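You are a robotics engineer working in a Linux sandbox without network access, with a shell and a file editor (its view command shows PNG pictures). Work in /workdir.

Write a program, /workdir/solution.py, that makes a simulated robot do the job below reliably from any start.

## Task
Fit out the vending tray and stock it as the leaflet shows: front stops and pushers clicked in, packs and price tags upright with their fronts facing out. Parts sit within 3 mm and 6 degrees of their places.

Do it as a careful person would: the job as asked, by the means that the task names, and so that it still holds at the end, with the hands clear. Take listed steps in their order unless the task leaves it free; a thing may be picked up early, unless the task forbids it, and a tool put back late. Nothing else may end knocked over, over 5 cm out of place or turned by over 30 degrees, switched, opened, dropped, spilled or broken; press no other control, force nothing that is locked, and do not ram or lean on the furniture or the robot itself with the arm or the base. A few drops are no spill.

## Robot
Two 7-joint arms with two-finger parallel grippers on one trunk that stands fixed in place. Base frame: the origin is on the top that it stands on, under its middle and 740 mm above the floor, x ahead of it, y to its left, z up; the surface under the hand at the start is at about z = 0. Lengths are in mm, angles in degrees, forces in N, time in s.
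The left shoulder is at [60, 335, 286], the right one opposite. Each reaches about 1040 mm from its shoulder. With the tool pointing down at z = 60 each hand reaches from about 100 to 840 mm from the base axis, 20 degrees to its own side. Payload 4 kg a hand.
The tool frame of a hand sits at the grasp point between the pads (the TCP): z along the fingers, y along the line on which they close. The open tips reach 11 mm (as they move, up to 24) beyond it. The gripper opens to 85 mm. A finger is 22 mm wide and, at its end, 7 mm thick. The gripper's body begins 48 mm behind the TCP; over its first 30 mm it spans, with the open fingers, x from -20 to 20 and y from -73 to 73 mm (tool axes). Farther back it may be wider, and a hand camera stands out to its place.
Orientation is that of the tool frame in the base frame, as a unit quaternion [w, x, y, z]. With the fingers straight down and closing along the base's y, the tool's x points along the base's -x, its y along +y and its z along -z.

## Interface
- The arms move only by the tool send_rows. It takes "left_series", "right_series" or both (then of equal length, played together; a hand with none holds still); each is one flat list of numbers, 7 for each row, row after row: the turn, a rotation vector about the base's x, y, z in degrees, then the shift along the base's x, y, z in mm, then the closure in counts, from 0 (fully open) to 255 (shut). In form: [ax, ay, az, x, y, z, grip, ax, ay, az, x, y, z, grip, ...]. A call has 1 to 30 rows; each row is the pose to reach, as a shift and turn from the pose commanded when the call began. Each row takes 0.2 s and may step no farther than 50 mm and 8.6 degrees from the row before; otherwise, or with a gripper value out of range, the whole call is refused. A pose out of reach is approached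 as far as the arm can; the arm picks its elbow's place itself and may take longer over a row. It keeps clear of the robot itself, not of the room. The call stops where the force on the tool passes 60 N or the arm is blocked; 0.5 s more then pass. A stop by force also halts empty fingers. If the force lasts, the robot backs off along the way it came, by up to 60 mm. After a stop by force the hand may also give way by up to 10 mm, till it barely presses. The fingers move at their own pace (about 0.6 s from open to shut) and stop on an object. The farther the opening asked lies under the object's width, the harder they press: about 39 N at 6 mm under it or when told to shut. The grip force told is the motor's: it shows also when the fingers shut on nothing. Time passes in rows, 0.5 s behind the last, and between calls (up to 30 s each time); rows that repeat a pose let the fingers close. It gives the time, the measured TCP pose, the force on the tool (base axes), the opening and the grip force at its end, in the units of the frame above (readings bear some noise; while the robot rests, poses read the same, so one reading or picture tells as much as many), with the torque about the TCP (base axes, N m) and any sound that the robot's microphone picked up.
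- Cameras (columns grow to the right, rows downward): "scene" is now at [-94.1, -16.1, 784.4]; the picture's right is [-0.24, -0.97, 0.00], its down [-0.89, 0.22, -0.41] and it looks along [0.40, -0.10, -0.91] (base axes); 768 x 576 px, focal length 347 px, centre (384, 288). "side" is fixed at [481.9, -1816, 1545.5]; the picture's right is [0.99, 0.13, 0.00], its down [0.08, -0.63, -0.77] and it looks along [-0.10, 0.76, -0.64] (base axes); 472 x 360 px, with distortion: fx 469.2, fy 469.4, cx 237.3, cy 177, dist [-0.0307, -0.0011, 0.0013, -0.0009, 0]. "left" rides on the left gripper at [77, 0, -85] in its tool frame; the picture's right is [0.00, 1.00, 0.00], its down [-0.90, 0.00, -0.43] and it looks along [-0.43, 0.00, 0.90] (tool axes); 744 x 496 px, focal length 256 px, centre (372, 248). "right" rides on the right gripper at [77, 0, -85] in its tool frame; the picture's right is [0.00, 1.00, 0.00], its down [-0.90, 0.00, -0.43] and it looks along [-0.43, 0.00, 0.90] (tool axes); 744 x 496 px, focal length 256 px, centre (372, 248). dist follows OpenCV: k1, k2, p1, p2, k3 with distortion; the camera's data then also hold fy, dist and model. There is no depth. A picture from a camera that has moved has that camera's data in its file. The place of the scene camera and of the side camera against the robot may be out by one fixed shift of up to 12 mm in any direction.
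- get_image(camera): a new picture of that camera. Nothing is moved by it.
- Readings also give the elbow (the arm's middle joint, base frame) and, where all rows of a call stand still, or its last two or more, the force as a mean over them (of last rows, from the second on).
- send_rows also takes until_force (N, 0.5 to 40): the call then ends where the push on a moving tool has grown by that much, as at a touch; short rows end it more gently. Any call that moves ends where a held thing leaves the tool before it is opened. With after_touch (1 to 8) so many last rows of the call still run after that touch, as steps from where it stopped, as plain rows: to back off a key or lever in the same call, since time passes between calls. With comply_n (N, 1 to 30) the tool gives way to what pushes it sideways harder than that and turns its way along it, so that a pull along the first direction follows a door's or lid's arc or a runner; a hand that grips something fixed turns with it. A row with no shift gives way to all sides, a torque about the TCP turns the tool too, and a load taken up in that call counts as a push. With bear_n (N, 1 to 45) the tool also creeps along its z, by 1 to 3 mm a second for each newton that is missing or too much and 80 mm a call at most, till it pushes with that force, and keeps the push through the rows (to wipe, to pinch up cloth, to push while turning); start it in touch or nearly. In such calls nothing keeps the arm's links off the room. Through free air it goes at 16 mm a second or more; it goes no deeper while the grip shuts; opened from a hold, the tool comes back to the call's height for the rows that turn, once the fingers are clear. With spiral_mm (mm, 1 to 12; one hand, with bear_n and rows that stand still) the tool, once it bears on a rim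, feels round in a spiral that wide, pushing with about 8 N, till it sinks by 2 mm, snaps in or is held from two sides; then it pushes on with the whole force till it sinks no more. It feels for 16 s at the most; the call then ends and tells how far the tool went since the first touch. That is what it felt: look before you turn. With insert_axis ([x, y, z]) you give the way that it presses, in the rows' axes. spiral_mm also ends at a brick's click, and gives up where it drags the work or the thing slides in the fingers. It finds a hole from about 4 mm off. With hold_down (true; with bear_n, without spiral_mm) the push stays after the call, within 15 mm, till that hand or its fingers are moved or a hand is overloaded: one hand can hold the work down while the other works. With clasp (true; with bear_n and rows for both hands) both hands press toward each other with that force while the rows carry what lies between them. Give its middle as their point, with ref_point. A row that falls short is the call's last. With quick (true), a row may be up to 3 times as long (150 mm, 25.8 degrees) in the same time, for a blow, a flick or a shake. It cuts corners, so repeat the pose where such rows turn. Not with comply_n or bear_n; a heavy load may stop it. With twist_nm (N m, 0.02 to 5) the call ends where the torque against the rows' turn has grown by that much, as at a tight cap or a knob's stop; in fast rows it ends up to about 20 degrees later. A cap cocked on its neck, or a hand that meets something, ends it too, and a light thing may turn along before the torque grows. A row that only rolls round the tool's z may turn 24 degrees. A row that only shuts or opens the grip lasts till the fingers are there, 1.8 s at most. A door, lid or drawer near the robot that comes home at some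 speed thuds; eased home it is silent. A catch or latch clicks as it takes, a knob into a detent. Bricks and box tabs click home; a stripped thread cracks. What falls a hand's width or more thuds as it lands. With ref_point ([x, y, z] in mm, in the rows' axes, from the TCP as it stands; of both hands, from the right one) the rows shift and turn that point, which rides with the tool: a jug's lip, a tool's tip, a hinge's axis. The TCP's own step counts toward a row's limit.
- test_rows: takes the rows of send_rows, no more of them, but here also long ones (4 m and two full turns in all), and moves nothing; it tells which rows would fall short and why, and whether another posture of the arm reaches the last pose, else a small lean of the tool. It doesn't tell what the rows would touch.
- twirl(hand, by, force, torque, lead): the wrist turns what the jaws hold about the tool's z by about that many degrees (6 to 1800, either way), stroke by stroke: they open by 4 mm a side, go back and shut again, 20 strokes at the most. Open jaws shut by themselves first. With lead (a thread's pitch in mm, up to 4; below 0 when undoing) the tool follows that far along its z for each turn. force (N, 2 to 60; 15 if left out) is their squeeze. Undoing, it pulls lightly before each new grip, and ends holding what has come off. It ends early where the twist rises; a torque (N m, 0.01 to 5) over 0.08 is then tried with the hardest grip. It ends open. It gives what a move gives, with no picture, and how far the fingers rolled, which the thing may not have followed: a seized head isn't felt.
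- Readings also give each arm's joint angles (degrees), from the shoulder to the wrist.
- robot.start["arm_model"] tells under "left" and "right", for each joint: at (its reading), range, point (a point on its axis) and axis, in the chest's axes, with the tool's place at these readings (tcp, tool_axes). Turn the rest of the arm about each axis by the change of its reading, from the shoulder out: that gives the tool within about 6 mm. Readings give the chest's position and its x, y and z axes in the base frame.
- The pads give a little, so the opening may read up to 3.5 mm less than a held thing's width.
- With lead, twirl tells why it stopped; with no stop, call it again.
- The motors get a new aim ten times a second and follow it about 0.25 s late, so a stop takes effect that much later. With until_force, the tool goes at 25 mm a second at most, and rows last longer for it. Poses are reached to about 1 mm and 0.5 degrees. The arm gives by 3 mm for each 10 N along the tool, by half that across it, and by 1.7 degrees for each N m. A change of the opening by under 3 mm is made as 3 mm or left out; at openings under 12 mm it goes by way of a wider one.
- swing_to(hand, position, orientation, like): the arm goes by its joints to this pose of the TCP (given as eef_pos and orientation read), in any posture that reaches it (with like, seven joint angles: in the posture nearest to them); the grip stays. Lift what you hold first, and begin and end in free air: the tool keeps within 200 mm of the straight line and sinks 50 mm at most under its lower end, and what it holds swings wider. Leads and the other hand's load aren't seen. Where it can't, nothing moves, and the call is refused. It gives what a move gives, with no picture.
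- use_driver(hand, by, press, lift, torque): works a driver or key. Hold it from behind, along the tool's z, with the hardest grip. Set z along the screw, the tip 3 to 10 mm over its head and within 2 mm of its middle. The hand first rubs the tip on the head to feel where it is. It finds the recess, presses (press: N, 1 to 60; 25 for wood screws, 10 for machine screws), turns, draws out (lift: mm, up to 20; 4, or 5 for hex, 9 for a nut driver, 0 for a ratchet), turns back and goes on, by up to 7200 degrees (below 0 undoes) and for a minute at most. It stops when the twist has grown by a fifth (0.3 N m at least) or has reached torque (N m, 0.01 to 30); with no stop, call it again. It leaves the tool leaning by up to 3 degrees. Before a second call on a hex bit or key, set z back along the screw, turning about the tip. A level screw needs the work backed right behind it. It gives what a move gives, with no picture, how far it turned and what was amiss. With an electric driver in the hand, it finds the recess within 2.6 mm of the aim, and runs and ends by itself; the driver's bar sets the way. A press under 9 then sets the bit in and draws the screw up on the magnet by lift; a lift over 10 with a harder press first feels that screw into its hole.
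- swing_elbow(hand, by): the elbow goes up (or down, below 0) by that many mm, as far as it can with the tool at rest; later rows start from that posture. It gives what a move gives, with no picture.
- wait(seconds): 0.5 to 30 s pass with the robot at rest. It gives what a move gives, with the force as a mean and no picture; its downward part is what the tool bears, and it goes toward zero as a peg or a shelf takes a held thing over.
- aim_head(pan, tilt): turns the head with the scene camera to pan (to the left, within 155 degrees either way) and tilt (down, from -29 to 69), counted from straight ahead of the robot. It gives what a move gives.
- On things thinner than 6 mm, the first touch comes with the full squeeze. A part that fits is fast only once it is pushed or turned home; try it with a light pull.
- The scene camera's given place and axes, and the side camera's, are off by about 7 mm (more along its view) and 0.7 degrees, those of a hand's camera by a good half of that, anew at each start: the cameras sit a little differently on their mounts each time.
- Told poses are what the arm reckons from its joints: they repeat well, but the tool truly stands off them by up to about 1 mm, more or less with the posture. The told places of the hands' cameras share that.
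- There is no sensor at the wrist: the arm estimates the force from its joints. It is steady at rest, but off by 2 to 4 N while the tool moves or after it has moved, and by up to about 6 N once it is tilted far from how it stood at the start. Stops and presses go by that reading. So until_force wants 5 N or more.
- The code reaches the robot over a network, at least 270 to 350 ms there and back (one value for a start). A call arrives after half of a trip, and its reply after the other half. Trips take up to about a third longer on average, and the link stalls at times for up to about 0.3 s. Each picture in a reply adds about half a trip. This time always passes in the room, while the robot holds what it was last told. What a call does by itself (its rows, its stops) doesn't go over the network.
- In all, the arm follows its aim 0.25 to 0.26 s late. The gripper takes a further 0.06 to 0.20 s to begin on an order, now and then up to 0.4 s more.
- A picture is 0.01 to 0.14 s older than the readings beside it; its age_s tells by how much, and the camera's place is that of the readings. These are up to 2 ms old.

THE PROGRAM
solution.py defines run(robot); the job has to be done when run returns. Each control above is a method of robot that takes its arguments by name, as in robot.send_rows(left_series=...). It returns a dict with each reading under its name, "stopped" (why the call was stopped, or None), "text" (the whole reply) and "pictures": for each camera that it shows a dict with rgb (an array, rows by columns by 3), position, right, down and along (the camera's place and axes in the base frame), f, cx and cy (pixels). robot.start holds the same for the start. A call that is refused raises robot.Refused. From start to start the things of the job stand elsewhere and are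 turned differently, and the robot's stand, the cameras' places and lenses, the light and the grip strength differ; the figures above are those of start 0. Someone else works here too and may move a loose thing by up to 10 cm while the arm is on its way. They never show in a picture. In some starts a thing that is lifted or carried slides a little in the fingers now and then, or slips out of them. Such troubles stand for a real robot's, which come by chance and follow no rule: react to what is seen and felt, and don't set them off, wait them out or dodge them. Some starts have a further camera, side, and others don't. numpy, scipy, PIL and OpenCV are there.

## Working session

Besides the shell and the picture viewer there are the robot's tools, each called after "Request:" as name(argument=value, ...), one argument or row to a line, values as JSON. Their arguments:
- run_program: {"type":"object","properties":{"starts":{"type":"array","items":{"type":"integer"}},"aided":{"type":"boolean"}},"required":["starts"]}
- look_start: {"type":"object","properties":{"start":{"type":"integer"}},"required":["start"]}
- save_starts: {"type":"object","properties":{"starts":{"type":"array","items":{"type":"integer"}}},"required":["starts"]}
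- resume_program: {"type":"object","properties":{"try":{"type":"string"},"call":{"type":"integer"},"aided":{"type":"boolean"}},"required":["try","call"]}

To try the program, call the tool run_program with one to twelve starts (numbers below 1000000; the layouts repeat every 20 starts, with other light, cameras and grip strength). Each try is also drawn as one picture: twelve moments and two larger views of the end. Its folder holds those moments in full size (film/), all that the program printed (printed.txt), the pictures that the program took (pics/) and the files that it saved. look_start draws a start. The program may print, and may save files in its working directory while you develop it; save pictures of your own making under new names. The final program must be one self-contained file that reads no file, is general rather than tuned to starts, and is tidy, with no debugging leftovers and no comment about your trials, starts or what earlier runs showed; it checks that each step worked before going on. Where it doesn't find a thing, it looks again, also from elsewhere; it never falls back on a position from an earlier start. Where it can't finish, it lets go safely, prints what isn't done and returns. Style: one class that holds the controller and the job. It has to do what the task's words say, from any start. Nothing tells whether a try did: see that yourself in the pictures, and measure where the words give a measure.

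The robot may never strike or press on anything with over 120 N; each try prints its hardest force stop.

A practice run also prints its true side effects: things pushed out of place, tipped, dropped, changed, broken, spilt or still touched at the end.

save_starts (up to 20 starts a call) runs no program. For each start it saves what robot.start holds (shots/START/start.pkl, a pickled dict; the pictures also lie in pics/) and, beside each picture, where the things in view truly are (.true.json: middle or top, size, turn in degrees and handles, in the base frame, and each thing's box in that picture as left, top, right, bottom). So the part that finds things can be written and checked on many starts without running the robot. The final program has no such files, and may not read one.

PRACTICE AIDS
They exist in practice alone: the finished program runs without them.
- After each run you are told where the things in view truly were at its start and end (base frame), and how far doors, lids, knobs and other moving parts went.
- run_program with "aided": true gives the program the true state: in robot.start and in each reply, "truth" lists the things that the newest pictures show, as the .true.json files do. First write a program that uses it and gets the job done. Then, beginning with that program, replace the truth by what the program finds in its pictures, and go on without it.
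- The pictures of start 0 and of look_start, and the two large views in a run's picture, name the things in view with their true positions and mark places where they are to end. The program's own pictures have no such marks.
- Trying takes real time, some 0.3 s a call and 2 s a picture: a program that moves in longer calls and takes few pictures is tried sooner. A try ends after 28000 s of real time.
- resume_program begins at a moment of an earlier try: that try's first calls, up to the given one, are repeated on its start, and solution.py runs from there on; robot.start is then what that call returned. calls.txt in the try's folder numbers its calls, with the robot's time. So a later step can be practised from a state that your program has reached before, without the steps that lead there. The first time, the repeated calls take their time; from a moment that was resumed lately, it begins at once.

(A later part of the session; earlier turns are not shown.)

```bash
cd /workdir && ls -la . src && cat src/a_geom.py
```

```text
.:
total 40528
drwxr-xr-x  7 agent agent     4096 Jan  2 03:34 .
drwxr-xr-x 22 root  root      4096 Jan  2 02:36 ..
-rw-r--r--  1 agent agent     2857 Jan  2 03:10 ba.py
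-rw-r--r--  1 agent agent     2925 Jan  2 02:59 base.py
-rw-r--r--  1 agent agent     7578 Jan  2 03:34 cal.pkl
-rw-r--r--  1 agent agent     1896 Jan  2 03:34 dev.py
-rw-r--r--  1 agent agent      855 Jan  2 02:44 e1.py
-rw-r--r--  1 agent agent     1319 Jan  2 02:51 e2.py
-rw-r--r--  1 agent agent     1686 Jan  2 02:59 e3.py
-rw-r--r--  1 agent agent     2693 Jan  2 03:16 e4.py
-rw-r--r--  1 agent agent     2378 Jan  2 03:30 e5.py
-rw-r--r--  1 agent agent      608 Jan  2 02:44 lst.py
-rwxr-xr-x  1 agent agent       43 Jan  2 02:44 mk.sh
-rw-r--r--  1 agent agent      891 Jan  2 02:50 mont.py
-rw-r--r--  1 agent agent      973 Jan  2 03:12 o1.py
-rw-r--r--  1 agent agent     2145 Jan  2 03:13 o2.py
-rw-r--r--  1 agent agent      851 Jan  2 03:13 o3.py
-rw-r--r--  1 agent agent      441 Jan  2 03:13 o4.py
-rw-r--r--  1 agent agent      582 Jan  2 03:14 o5.py
drwxr-xr-x  2 agent agent     4096 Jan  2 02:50 pics
drwxr-xr-x 20 agent agent     4096 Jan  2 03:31 runs
drwxr-xr-x 22 agent agent     4096 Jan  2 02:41 shots
-rw-r--r--  1 agent agent     7062 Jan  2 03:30 solution.py
drwxr-xr-x  2 agent agent     4096 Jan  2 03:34 src
drwxr-xr-x  3 agent agent     4096 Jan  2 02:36 start0
-rw-r--r--  1 agent agent      802 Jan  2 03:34 t1.py
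-rw-r--r--  1 agent agent 41370931 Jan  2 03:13 tray_views.pkl
-rw-r--r--  1 agent agent      176 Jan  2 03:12 x003l.npy
-rw-r--r--  1 agent agent      176 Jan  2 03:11 x004r.npy

src:
total 40
drwxr-xr-x 2 agent agent  4096 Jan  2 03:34 .
drwxr-xr-x 7 agent agent  4096 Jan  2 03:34 ..
-rw-r--r-- 1 agent agent  4684 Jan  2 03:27 a_geom.py
-rw-r--r-- 1 agent agent 10485 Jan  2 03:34 b_shapes.py
-rw-r--r-- 1 agent agent  9545 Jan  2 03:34 c_vision.py
"""Fits out the vending tray and stocks it as the leaflet shows.

Lengths are in mm and angles in degrees; a pose is a 4 x 4 matrix. A part's frame has its origin in
the middle of its underside, x along the lanes (its front faces -x) and z up. The tray's frame lies
on the table under the middle of the three stripes.
"""
import itertools
from types import SimpleNamespace as Record

import cv2
import numpy as np
from scipy.ndimage import map_coordinates
from scipy.optimize import least_squares
from scipy.spatial import ConvexHull
from scipy.spatial.transform import Rotation

SIDE = {"left": 1, "right": -1}
OTHER = {"left": "right", "right": "left"}
X, Y, Z = np.eye(3)


# ---------------------------------------------------------------- poses

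def turn(axis, degrees):
    """Pose (or stack of poses) that turns about the x, y or z axis."""
    angle = np.radians(np.asarray(degrees, float))
    i, j = {"x": (1, 2), "y": (2, 0), "z": (0, 1)}[axis]
    pose = np.tile(np.eye(4), angle.shape + (1, 1))
    pose[..., i, i] = pose[..., j, j] = np.cos(angle)
    pose[..., j, i] = np.sin(angle)
    pose[..., i, j] = -np.sin(angle)
    return pose


def shift(x=0.0, y=0.0, z=0.0):
    pose = np.eye(4)
    pose[:3, 3] = x, y, z
    return pose


def small_move(move):
    """Pose from a shift and a rotation vector."""
    pose = shift(*move[:3])
    pose[:3, :3] = cv2.Rodrigues(np.radians(np.asarray(move[3:6], float)))[0]
    return pose


def inverse(pose):
    return np.linalg.inv(pose)


def apply(pose, points):
    return np.asarray(points, float) @ pose[:3, :3].T + pose[:3, 3]


def unit(vectors):
    return vectors / (np.linalg.norm(vectors, axis=-1, keepdims=True) + 1e-12)


def wrap(degrees):
    return (degrees + 180.0) % 360.0 - 180.0


def turn_between(a, b):
    """Rotation vector, about the base's axes, that takes pose a to pose b."""
    return Rotation.from_matrix(b[:3, :3] @ a[:3, :3].T).as_rotvec(degrees=True)


def apart(a, b):
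    """Distance and angle between two poses."""
    return np.linalg.norm(a[:3, 3] - b[:3, 3]), np.linalg.norm(turn_between(a, b))


def between(a, b, share):
    pose = small_move(np.r_[0, 0, 0, share * turn_between(a, b)]) @ a
    pose[:3, 3] = a[:3, 3] + share * (b[:3, 3] - a[:3, 3])
    return pose


def raised(pose, height):
    return shift(z=height) @ pose


def pointing_down(x, y, z, yaw=0.0):
    """Tool pose with the fingers straight down; at yaw 0 the hand camera looks forward."""
    return shift(x, y, z) @ turn("z", yaw) @ turn("y", 180)


# ---------------------------------------------------------------- arm

UPPER_ARM, FOREARM, HAND_LENGTH = 421.0, 314.5, 309.5
SWIVELS = np.arange(-60.0, 61.0, 10.0)


def euler_zyz(pose):
    return (np.degrees(np.arctan2(pose[..., 1, 2], pose[..., 0, 2])),
            np.degrees(np.arccos(np.clip(pose[..., 2, 2], -1, 1))),
            np.degrees(np.arctan2(pose[..., 2, 1], -pose[..., 2, 0])))


def arm_postures(shoulder, side, tool, swivel):
    """Joint angles, elbow and wrist for tool poses; swivel leans the elbow outward from upright."""
    wrist = tool[..., :3, 3] - HAND_LENGTH * tool[..., :3, 2]
    line = wrist - shoulder
    span = np.linalg.norm(line, axis=-1)
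    at_shoulder, at_wrist = (
        np.degrees(np.arccos(np.clip((a * a + span ** 2 - b * b) / (2 * a * span), -1, 1)))
        for a, b in ((UPPER_ARM, FOREARM), (FOREARM, UPPER_ARM)))
    plane = (turn("z", np.degrees(np.arctan2(line[..., 1], line[..., 0])))
             @ turn("y", -np.degrees(np.arcsin(line[..., 2] / span))) @ turn("x", -side * swivel))
    upper = plane @ turn("y", 90 - at_shoulder)
    j1, j2, j3 = euler_zyz(upper)
    back = np.where(np.abs(j3) > 90, 180.0, 0.0)
    j1, j2, j3 = wrap(j1 + back), np.where(back > 0, -j2, j2), wrap(j3 + back)
    j5, j6, j7 = euler_zyz(np.swapaxes(plane @ turn("y", 90 + at_wrist), -1, -2) @ tool)
    joints = np.stack(np.broadcast_arrays(
        -side * j1, j2, side * j3, at_shoulder + at_wrist, side * j5, j6, side * wrap(j7 + 180)), -1)
    elbow = shoulder + UPPER_ARM * upper[..., :3, 2]
    return joints, elbow, np.broadcast_to(wrist, elbow.shape)


def strain(joints, swivel):
    """How awkward postures are; infinite where a joint is at or near its end."""
    room = np.stack([170 - np.abs(joints[..., 0]), 115 - np.abs(joints[..., 1]),
                     2 * (141 - joints[..., 3]), joints[..., 3] - 20, 160 - np.abs(joints[..., 4]),
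                     2 * (111 - joints[..., 5]), 2 * (joints[..., 5] - 12),
                     168 - np.abs(joints[..., 6])], -1)
    cost = ((swivel - 10) / 45) ** 2 + np.sum(np.clip(1 - room / 25, 0, 1) ** 2, -1)
    return np.where(room.min(-1) > 0, cost, np.inf)
```

```bash
cd /workdir && cat src/b_shapes.py src/c_vision.py dev.py
```

```text
# ---------------------------------------------------------------- shapes

CORNERS = np.array(list(itertools.product((-1.0, 1.0), repeat=3)))


def block(x, y, z, pose=np.eye(4)):
    """A box from three (low, high) spans, as its middle pose with the half sizes in the last row."""
    spans = np.array([x, y, z], float)
    box = pose @ shift(*spans.mean(1))
    box[3, :3] = np.abs(spans[:, 1] - spans[:, 0]) / 2
    return box


def placed(pose, boxes):
    """Boxes moved by a pose; a stack of poses gives a stack of sets."""
    pose = np.asarray(pose)[..., None, :, :]
    moved = np.broadcast_to(boxes, np.broadcast_shapes(pose.shape, boxes.shape)).copy()
    moved[..., :3, :] = pose[..., :3, :3] @ boxes[..., :3, :]
    moved[..., :3, 3] += pose[..., :3, 3]
    return moved


def grown(boxes, margin):
    boxes = boxes.copy()
    boxes[..., 3, :3] += margin
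    return boxes


def corners(boxes):
    local = CORNERS * boxes[..., None, 3, :3]
    return local @ np.swapaxes(boxes[..., :3, :3], -1, -2) + boxes[..., None, :3, 3]


def box_distance(points, boxes):
    """Distance of each point to each box; negative inside."""
    local = np.einsum("...mi,mij->...mj", points[..., None, :] - boxes[:, :3, 3], boxes[:, :3, :3])
    out = np.abs(local) - boxes[:, 3, :3]
    return np.linalg.norm(np.maximum(out, 0), axis=-1) + np.minimum(out.max(-1), 0)


def clearance(moving, fixed, enough=30.0):
    """Least gap, by separating axes, from each of a stack of box sets to a fixed set of boxes."""
    sets = moving.reshape(-1, *moving.shape[-3:])
    gaps = np.full(len(sets), enough)
    rough = box_distance(sets[..., :3, 3], fixed) - np.linalg.norm(sets[..., 3, :3], axis=-1)[..., None]
    which, i, j = np.nonzero(rough < enough)
    if len(which):
        a, b = sets[which, i], fixed[j]
        axes_a, axes_b = np.swapaxes(a[:, :3, :3], 1, 2), np.swapaxes(b[:, :3, :3], 1, 2)
        across = np.cross(axes_a[:, :, None], axes_b[:, None]).reshape(-1, 9, 3)
        axes = np.concatenate([axes_a, axes_b, unit(across)], 1)
        gap = (np.abs(axes @ (a[:, :3, 3:] - b[:, :3, 3:]))
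               - np.abs(axes @ a[:, :3, :3]) @ a[:, 3, :3, None]
               - np.abs(axes @ b[:, :3, :3]) @ b[:, 3, :3, None])[..., 0]
        gap[np.linalg.norm(axes, axis=-1) < 0.5] = -np.inf
        np.minimum.at(gaps, which, gap.max(1))
    return gaps.reshape(moving.shape[:-3])


def box_hits(origin, rays, boxes):
    """Distance along each ray to the first box that it meets."""
    start = np.einsum("mi,mij->mj", origin - boxes[:, :3, 3], boxes[:, :3, :3])
    way = np.einsum("ni,mij->nmj", rays, boxes[:, :3, :3]) + 1e-12
    a, b = (-boxes[:, 3, :3] - start) / way, (boxes[:, 3, :3] - start) / way
    near, far = np.minimum(a, b).max(-1), np.maximum(a, b).min(-1)
    return np.where((near < far) & (near > 0), near, np.inf).min(1, initial=np.inf)


def solid(points):
    """Convex piece: its planes, and its faces as rings of corners."""
    points = np.asarray(points, float)
    planes = np.unique(ConvexHull(points).equations.round(6) + 0.0, axis=0)
    faces = []
    for plane in planes:
        face = points[np.abs(points @ plane[:3] + plane[3]) < 1e-3]
        spokes = face - face.mean(0)
        faces.append(face[np.argsort(np.arctan2(np.cross(spokes[0], spokes) @ plane[:3],
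                                                spokes @ spokes[0]))])
    return Record(points=points, planes=planes, faces=faces)


def prism(outline, half_width):
    return solid([(x, y, z) for x, z in outline for y in (-half_width, half_width)])


def slab(x, half_width, z):
    return prism([(x[0], z[0]), (x[1], z[0]), (x[1], z[1]), (x[0], z[1])], half_width)


def inside(pieces, points):
    return np.any([np.all(points @ p.planes[:, :3].T + p.planes[:, 3] < 0, -1) for p in pieces], 0)


def piece_hits(origin, rays, pieces):
    """Distance along each ray to the first piece that it meets, and the normal of the face met."""
    depth, normal = np.full(len(rays), np.inf), np.zeros((len(rays), 3))
    for piece in pieces:
        slope = rays @ piece.planes[:, :3].T + 1e-12
        reach = -(piece.planes[:, :3] @ origin + piece.planes[:, 3]) / slope
        entries = np.where(slope < 0, reach, -np.inf)
        near = entries.max(1)
        first = (near < np.where(slope > 0, reach, np.inf).min(1)) & (near < depth)
        depth[first], normal[first] = near[first], piece.planes[entries.argmax(1)[first], :3]
    return depth, normal


def edge_samples(pieces, spacing):
    """Points along the real edges of a union of convex pieces, with their directions."""
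    found = {}
    ring = np.radians(np.arange(11.0, 360.0, 22.5))[:, None]
    for face in (face for piece in pieces for face in piece.faces):
        for a, b in zip(face, np.roll(face, 1, 0)):
            count = max(2, int(np.linalg.norm(b - a) / spacing))
            along = unit(b - a)
            u = unit(np.cross(along, Z if abs(along[2]) < 0.9 else X))
            around = 0.2 * (np.cos(ring) * u + np.sin(ring) * np.cross(along, u))
            for point in a + (b - a) * ((np.arange(count) + 1.0) / (count + 1))[:, None]:
                if inside(pieces, point + around).sum() not in (8, 16):
                    found[tuple(point.round(1))] = np.r_[point, along]
    return np.array(list(found.values()))


def resting_poses(pieces):
    """The poses in which a shape rests on a level top, upright first."""
    points = np.vstack([piece.points for piece in pieces])
    centre = np.average([piece.points.mean(0) for piece in pieces], 0,
                        [ConvexHull(piece.points).volume for piece in pieces])
    hull, poses = solid(points[ConvexHull(points).vertices]), []
    for plane in sorted(hull.planes, key=lambda plane: plane[2]):
        height = -(centre @ plane[:3] + plane[3])
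        if np.all(hull.planes[:, :3] @ (centre + height * plane[:3]) + hull.planes[:, 3] < 1e-3):
            pose = np.eye(4)
            pose[:3, :3] = Rotation.align_vectors([-Z], [plane[:3]])[0].as_matrix()
            spread = apply(pose, points)
            low, high = spread.min(0), spread.max(0)
            poses.append(shift(*-(low + high)[:2] / 2, -low[2]) @ pose)
    return poses


def shape(name, pieces, holes=(), spacing=3.0, plate=False):
    """A kind of part. `alike` are the poses that leave its form unchanged."""
    points = np.vstack([piece.points for piece in pieces])
    low, high = points.min(0), points.max(0)
    middle = (low + high) / 2
    edges = [edge_samples(pieces, spacing)]
    for x, y, z in holes:
        ring = np.radians(np.arange(0.0, 360.0, 36.0))
        c, s = np.cos(ring), np.sin(ring)
        edges.append(np.c_[x + 3 * c, y + 3 * s, z + 0 * c, -s, c, 0 * c])
    flips = [shift(*middle) @ flip @ shift(*-middle)
             for flip in (np.eye(4), turn("z", 180), turn("x", 180), turn("y", 180))]
    alike = [flip for flip in flips if np.linalg.norm(
        apply(flip, points)[:, None] - points, axis=-1).min(1).max() < 1e-3]
    rests = []
    for pose in resting_poses(pieces):
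        tall = apply(pose, points)[:, 2].max()
        known = any(np.allclose((pose @ flip)[2, :3], rest[2, :3], atol=1e-3)
                    for flip in alike for rest in rests)
        if not known and not (plate and rests and tall > 10):
            rests.append(pose)
    boxes = np.array([block(*np.c_[p.points.min(0), p.points.max(0)]) for p in pieces])
    return Record(name=name, pieces=pieces, points=points, size=high - low, middle=middle,
                  edges=np.vstack(edges), alike=alike, rests=rests, boxes=boxes)


DIVIDER = shape("divider", [prism([(-81.5, 0), (81.5, 0), (81.5, 28), (69.5, 40), (-69.5, 40),
                                   (-81.5, 28)], 2)], spacing=4.0, plate=True)
STOP = shape("front stop", [slab((-7, 7), 25, (0, 6)), slab((4, 7), 25, (6, 30))],
             [(-1.5, y, z) for y in (-13, 13) for z in (0, 6)])
PUSHER = shape("pusher", [slab((-12.5, 12.5), 20, (0, 6)), slab((-12.5, -8.5), 20, (6, 50)),
                          prism([(-8.5, 6), (10.5, 6), (-8.5, 30)], 2)],
               [(4.5, y, z) for y in (-13, 13) for z in (0, 6)])
TAG = shape("price tag", [slab((-2, 2), 21, (0, 32))], plate=True)
SMALL_PACK = shape("small pack", [slab((-12.5, 12.5), 25, (0, 74))], spacing=4.0)
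LARGE_PACK = shape("large pack", [slab((-25, 25), 34, (0, 105))], spacing=5.0)


def tip_reach(gap):
    """How far the finger tips reach beyond the TCP at this opening."""
    return np.interp(gap, (12, 25, 40, 50, 60, 70, 85), (24.1, 23.7, 22.6, 21.1, 19.1, 16.4, 11.0))


def link(a, b, half_x, half_thick):
    """Box between two (y, z) points of the tool frame."""
    along = np.subtract(b, a)
    pose = shift(0, *a) @ turn("x", np.degrees(np.arctan2(along[1], along[0])))
    return block((-half_x, half_x), (-4, np.hypot(*along) + 4), (-half_thick, half_thick), pose)


def gripper_boxes(gap):
    """The hand in the tool frame: the two pads first, the camera and the wrist last."""
    y, z = gap / 2, tip_reach(gap)
    knuckle = np.interp(gap, (0, 50, 85), (56, 61, 62)), np.interp(gap, (0, 50, 85), (-64, -75, -87))
    finger = np.array([block((-11, 11), (y, y + 7), (z - 38, z)),
                       block((-8, 8), (y + 7, y + 11), (z - 38, z - 6)),
                       block((-14, 14), (y + 1, y + 17), (z - 50, z - 30)),
                       block((-14, 14), (y + 10, y + 31), (z - 57, z - 42)),
                       link((y + 8, z - 45), (13, -77), 20, 6),
                       link((y + 26, z - 51), knuckle, 14, 6)])
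    fingers = np.stack([finger, placed(turn("z", 180), finger)], 1).reshape(-1, 4, 4)
    return np.concatenate([fingers, [
        block((-20, 20), (-25, 25), (-80, -62)), block((-20, 20), (-66, 66), (-95, -72)),
        block((-38, 38), (-40, 40), (-145, -80)), block((38, 100), (-22, 22), (-125, -80)),
        block((-46, 85), (-47, 47), (-200, -142))]])


# ---------------------------------------------------------------- the tray and what is fixed round it

PLATE = 12.0
LANES = {"purple": 70.0, "red": 0.0, "teal": -70.0}
TRAY_BOXES = np.array([
    block((-113, 84), (-154, 154), (0, 4)), block((-107, 79), (-138, 138), (0, PLATE)),
    block((-94, -80), (-138, 138), (0, 26)), block((64, 78), (-138, 138), (0, 26))]
    + [block((-104, -94), (y - 24, y + 24), (0, 25)) for y in LANES.values()]
    + [block((x - 2.5, x + 2.5), (y + side - 2.5, y + side + 2.5), (0, 20))
       for x in (-73.2, 10.2) for y in LANES.values() for side in (-13, 13)])


# ---------------------------------------------------------------- pictures

HUES = {"orange": (20, 9, 0.45), "red": (357, 11, 0.40), "purple": (268, 22, 0.30),
        "teal": (184, 14, 0.50), "blue": (198, 22, 0.12)}


def ramp(value, low, high):
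    return np.clip((value - low) / (high - low), 0, 1)


def camera_pose(picture):
    pose = shift(*picture["position"])
    axes = np.array([picture["right"], picture["down"], picture["along"]], float).T
    pose[:3, :3] = Rotation.from_matrix(axes).as_matrix()
    return pose


def make_view(picture):
    """A picture with its colour cast taken out, and its camera."""
    rgb = cv2.GaussianBlur(np.asarray(picture["rgb"], np.float32), (0, 0), 0.7) + 2
    light = rgb.mean(2)
    usable = (light > 0.6 * np.percentile(light, 70)) & (rgb.max(2) < 252)
    tints = (rgb / light[..., None])[usable][::7]
    cast = np.median(tints, 0)
    cast = np.median(tints[np.abs(tints - cast).max(1) < 0.06], 0)
    rgb = (rgb / cast / np.median(light[usable])).astype(np.float32)
    told = camera_pose(picture)
    return Record(rgb=rgb, light=rgb.mean(2), told=told, camera=told, focal=float(picture["f"]),
                  centre=np.array([picture["cx"], picture["cy"]]) - 0.5, maps={},
                  blind=np.zeros(light.shape, bool), screens=np.zeros((0, 4, 4)))


def project(view, points):
    local = (np.asarray(points, float) - view.camera[:3, 3]) @ view.camera[:3, :3]
    return local[..., :2] / np.maximum(local[..., 2:], 1.0) * view.focal + view.centre


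def back_project(view, pixels, height):
    """Where the rays of these pixels meet the level plane at this height."""
    pixels = np.asarray(pixels, float)
    rays = np.concatenate([(pixels - view.centre) / view.focal, np.ones(pixels.shape[:-1] + (1,))], -1)
    rays = rays @ view.camera[:3, :3].T
    return view.camera[:3, 3] + rays * (height - view.camera[2, 3]) / np.minimum(rays[..., 2:], -1e-3)


def in_frame(view, pixels, margin=4):
    return np.all((pixels > margin) & (pixels < np.array(view.light.shape[::-1]) - 1 - margin), -1)


def read(image, pixels):
    """Values of an image at these (column, row) places."""
    if image.ndim == 3:
        return np.stack([read(image[..., k], pixels) for k in range(image.shape[2])], -1)
    return map_coordinates(image, [pixels[..., 1], pixels[..., 0]], order=1, mode="nearest")


def fill(image, outline, value=1):
    points = np.round(np.clip(outline, -2e4, 2e4) * 8).astype(np.int32)
    cv2.fillConvexPoly(image, cv2.convexHull(points), value, shift=3)


def box_mask(view, boxes):
    """The pixels that these boxes cover."""
    mask = np.zeros(view.light.shape, np.uint8)
    for points in corners(boxes):
        depth = (points - view.camera[:3, 3]) @ view.camera[:3, 2] - 15
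        front, behind = depth > 0, depth <= 0
        if front.any():
            share = (depth[front, None] / (depth[front, None] - depth[behind]))[..., None]
            cuts = points[front, None] + share * (points[behind] - points[front, None])
            fill(mask, project(view, np.vstack([points[front], cuts.reshape(-1, 3)])))
    return mask > 0


def level_grid(centre, half, step, height):
    """Points of a level square; rows run along x and columns along y."""
    line = np.arange(-int(half / step), int(half / step) + 1) * step
    x, y = np.meshgrid(centre[0] + line, centre[1] + line, indexing="ij")
    return np.stack([x, y, np.full_like(x, height)], -1)


def rectify(view, image, grid):
    pixels = project(view, grid).astype(np.float32)
    return cv2.remap(image, pixels[..., 0], pixels[..., 1], cv2.INTER_LINEAR)


def strongest_edge(strength, offsets, width):
    """Place and strength of the best edge in each profile, the near ones preferred."""
    peak = np.zeros_like(strength, bool)
    peak[:, 1:-1] = (strength[:, 1:-1] >= strength[:, :-2]) & (strength[:, 1:-1] > strength[:, 2:])
    worth = np.sqrt(np.maximum(strength, 0)) * peak * np.exp(-0.5 * (offsets / width) ** 2)
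    k = np.clip(worth.argmax(1), 1, len(offsets) - 2)
    rows = np.arange(len(k))
    a, b, c = strength[rows, k - 1], strength[rows, k], strength[rows, k + 1]
    fine = np.clip(0.5 * (a - c) / np.minimum(a - 2 * b + c, -1e-9), -0.5, 0.5)
    return offsets[k] + fine * (offsets[1] - offsets[0]), b * peak[rows, k]


def image_normals(view, points, tangents):
    pixels = project(view, points)
    along = unit(project(view, points + 0.5 * tangents) - pixels)
    return pixels, np.stack([-along[:, 1], along[:, 0]], -1), along


def profiles(image, pixels, normals, along, reach):
    """Image values across each edge point, smoothed along the edge."""
    offsets = np.arange(-reach - 1.0, reach + 1.01, 0.5)
    places = pixels[:, None] + offsets[:, None] * normals[:, None]
    return offsets, sum(read(image, places + k * along[:, None]) for k in (-1.2, 0, 1.2)) / 3


def unseen(view, points, pixels, normals, boxes, margin=2.0):
    """Which edge points lie out of the picture, or behind or just beside one of the boxes."""
    origin = view.camera[:3, 3]
    depth = np.linalg.norm(points - origin, axis=1)
    beside = normals @ view.camera[:3, :2].T * (margin * depth / view.focal)[:, None]
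    hidden = ~in_frame(view, pixels)
    for side in (-1, 1):
        hidden |= box_hits(origin, unit(points + side * beside - origin), boxes) < depth - 2.5
    return hidden


# ---------------------------------------------------------------- finding the tray

def tray_lines():
    """Points on the stripes' and the plate's edges, each with the direction from dark to bright."""
    rows = []
    for y, side in itertools.product(LANES.values(), (-1, 1)):
        rows += [(x, y + 3 * side, PLATE, 0, side, 0) for x in np.linspace(-55, 55, 20)]
        rows += [(58 * side, y + k, PLATE, side, 0, 0) for k in (-1.2, -0.4, 0.4, 1.2)]
    return np.array(rows)


TRAY_LINES = tray_lines()


def match_tray(view, centre, reach, yaws, step):
    """Best match of the tray's pattern of dark and bright round a place: (score, pose)."""
    grid = level_grid(centre, reach + 190, step, PLATE)
    light = rectify(view, np.minimum(view.light, 1.3) * ~view.blind, grid)
    seen = rectify(view, (~view.blind).astype(np.float32), grid)
    light += (1 - seen) * 0.8
    cells, best = level_grid((0, 0), 190, step, 0), (-1.0, None)
    for yaw in yaws:
        x, y = np.moveaxis(apply(turn("z", -yaw), cells), -1, 0)[:2]
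        frame = (np.abs(x + 14) < 98) & (np.abs(y) < 154)
        plate = (np.abs(x + 8) < 72) & (np.abs(y) < 138)
        stripes = (np.abs(x) < 58) & (np.abs(np.abs(np.abs(y) - 35) - 35) < 3)
        pattern = (1.0 - (frame & ~plate) - 2.0 * stripes).astype(np.float32)
        score = cv2.matchTemplate(light, pattern, cv2.TM_CCOEFF_NORMED)
        _, top, _, (column, row) = cv2.minMaxLoc(score)
        if top > best[0]:
            place = grid[row + len(cells) // 2, column + len(cells) // 2]
            best = top, shift(*place[:2]) @ turn("z", yaw)
    return best


def stripe_edges(view, tray, reach, boxes):
    """The stripes' edges as this view shows them: their tray points, pixels and image normals."""
    points, outward = apply(tray, TRAY_LINES[:, :3]), TRAY_LINES[:, 3:] @ tray[:3, :3].T
    pixels, normals, along = image_normals(view, points, np.cross(outward, Z))
    normals *= np.sign(np.sum((project(view, points + outward) - pixels) * normals, 1))[:, None]
    offsets, values = profiles(view.light, pixels, normals, along, reach)
    offset, strength = strongest_edge(np.gradient(values, axis=1), offsets, reach)
    good = (strength > 0.035) & ~unseen(view, points, pixels, normals,
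                                        np.concatenate([view.screens, boxes]), 4.0)
    return TRAY_LINES[good, :3], (pixels + offset[:, None] * normals)[good], normals[good]


def misfit(view, pose, edges):
    points, pixels, normals = edges[:3]
    return np.sum((project(view, apply(pose, points)) - pixels) * normals, 1)


def fit_tray(view, tray, spread, boxes=np.zeros((0, 4, 4)), reaches=(4, 2)):
    """The tray's pose by its stripes in one view; spread says how far each of six moves may go."""
    move, edges = np.zeros(6), None
    for reach in reaches:
        edges = stripe_edges(view, tray @ small_move(move), reach, boxes)
        move = least_squares(
            lambda m: np.r_[misfit(view, tray @ small_move(m), edges), m / spread], move,
            loss="soft_l1", f_scale=0.5).x
    pose = tray @ small_move(move)
    return pose, edges, int(np.sum(np.abs(misfit(view, pose, edges)) < 0.7))


def calibrate(sightings, tray):
    """Solves for the tray's place and each hand camera's true place on its mount."""
    hands = sorted({view.hand for view, _ in sightings})

    def unpack(x):
        mounts = {hand: small_move(x[3 + 6 * k:9 + 6 * k]) for k, hand in enumerate(hands)}
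        return tray @ shift(x[0], x[1]) @ turn("z", x[2]), mounts, x[3 + 6 * len(hands):].reshape(-1, 6)

    def errors(x):
        pose, mounts, slack = unpack(x)
        parts = [(slack / [0.4, 0.4, 0.4, 0.05, 0.05, 0.08]).ravel(),
                 x[3:3 + 6 * len(hands)] / np.tile([8, 8, 8, 1, 1, 1], len(hands))]
        for (view, edges), own in zip(sightings, slack):
            camera = view.told @ mounts[view.hand] @ small_move(own)
            parts.append(misfit(Record(camera=camera, focal=view.focal, centre=view.centre), pose, edges))
        return np.concatenate(parts)

    x = least_squares(errors, np.zeros(3 + 6 * (len(hands) + len(sightings)))).x
    return unpack(least_squares(errors, x, loss="soft_l1").x)[:2]
import pickle,glob,json,time,sys
for f in sorted(glob.glob('/workdir/src/[a-e]_*.py')): exec(compile(open(f).read(),f,'exec'))
np.set_printoptions(precision=2,suppress=True,linewidth=170)
def tool_of(r,h):
    T=shift(*r[h+'_eef_pos']); T[:3,:3]=Rotation.from_quat(r[h+'_orientation'],scalar_first=True).as_matrix(); return T
def hand_view(pic,r,h,name=''):
    v=make_view(pic); v.hand=h; v.name=name; v.tool=tool_of(r,h); v.raw=pic['rgb']; v.gap=r[h+'_finger_gap']
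    v.screens=placed(v.tool,gripper_boxes(v.gap)[:-2]); v.blind=box_mask(v,grown(v.screens,4)); return v
def snapview(f,h):
    d=pickle.load(open(f,'rb')); return hand_view(d['pic'],d['r'],h,f.split('snap_')[1][:-4])
def calib(views,tray):
    S=[]
    for v in views:
        sc,p=match_tray(v,tray[:2,3],30,[np.degrees(np.arctan2(tray[1,0],tray[0,0]))],1.5)
        p,e,n=fit_tray(v,p,np.array([5,5,8,1,1,2.]),reaches=(7,4,2)); S.append((v,e)); v.q=(round(sc,2),n)
    return calibrate(S,tray)
def setcam(v,mounts):
    v.camera=v.told@mounts[v.hand]; v.blind=box_mask(v,grown(v.screens,1.5))
def draw_boxes(im,v,B,s=1,col=(0,255,0)):
    for c in corners(B):
        if ((c-v.camera[:3,3])@v.camera[:3,2]).min()<5: continue
        p=(project(v,c)+.5)*s-.5
        for i in range(8):
            for b in(1,2,4):
                if not i&b: cv2.line(im,tuple(np.int32(p[i]*8).tolist()),tuple(np.int32(p[i|b]*8).tolist()),col,1,cv2.LINE_AA,3)
def big(v,s): return cv2.resize(np.ascontiguousarray(v.raw[:,:,::-1]),None,fx=s,fy=s,interpolation=cv2.INTER_CUBIC)
def sheet(ims,cols,name='a'):
    h=max(i.shape[0] for i in ims); w=max(i.shape[1] for i in ims); W=np.zeros((h*((len(ims)+cols-1)//cols),w*cols,3),np.uint8)
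    for k,i in enumerate(ims): W[(k//cols)*h:(k//cols)*h+i.shape[0],(k%cols)*w:(k%cols)*w+i.shape[1]]=i
    cv2.imwrite(f'/workdir/pics/{name}.png',W)
def pyaw(T): return np.degrees(np.arctan2(T[1,0],T[0,0]))
```

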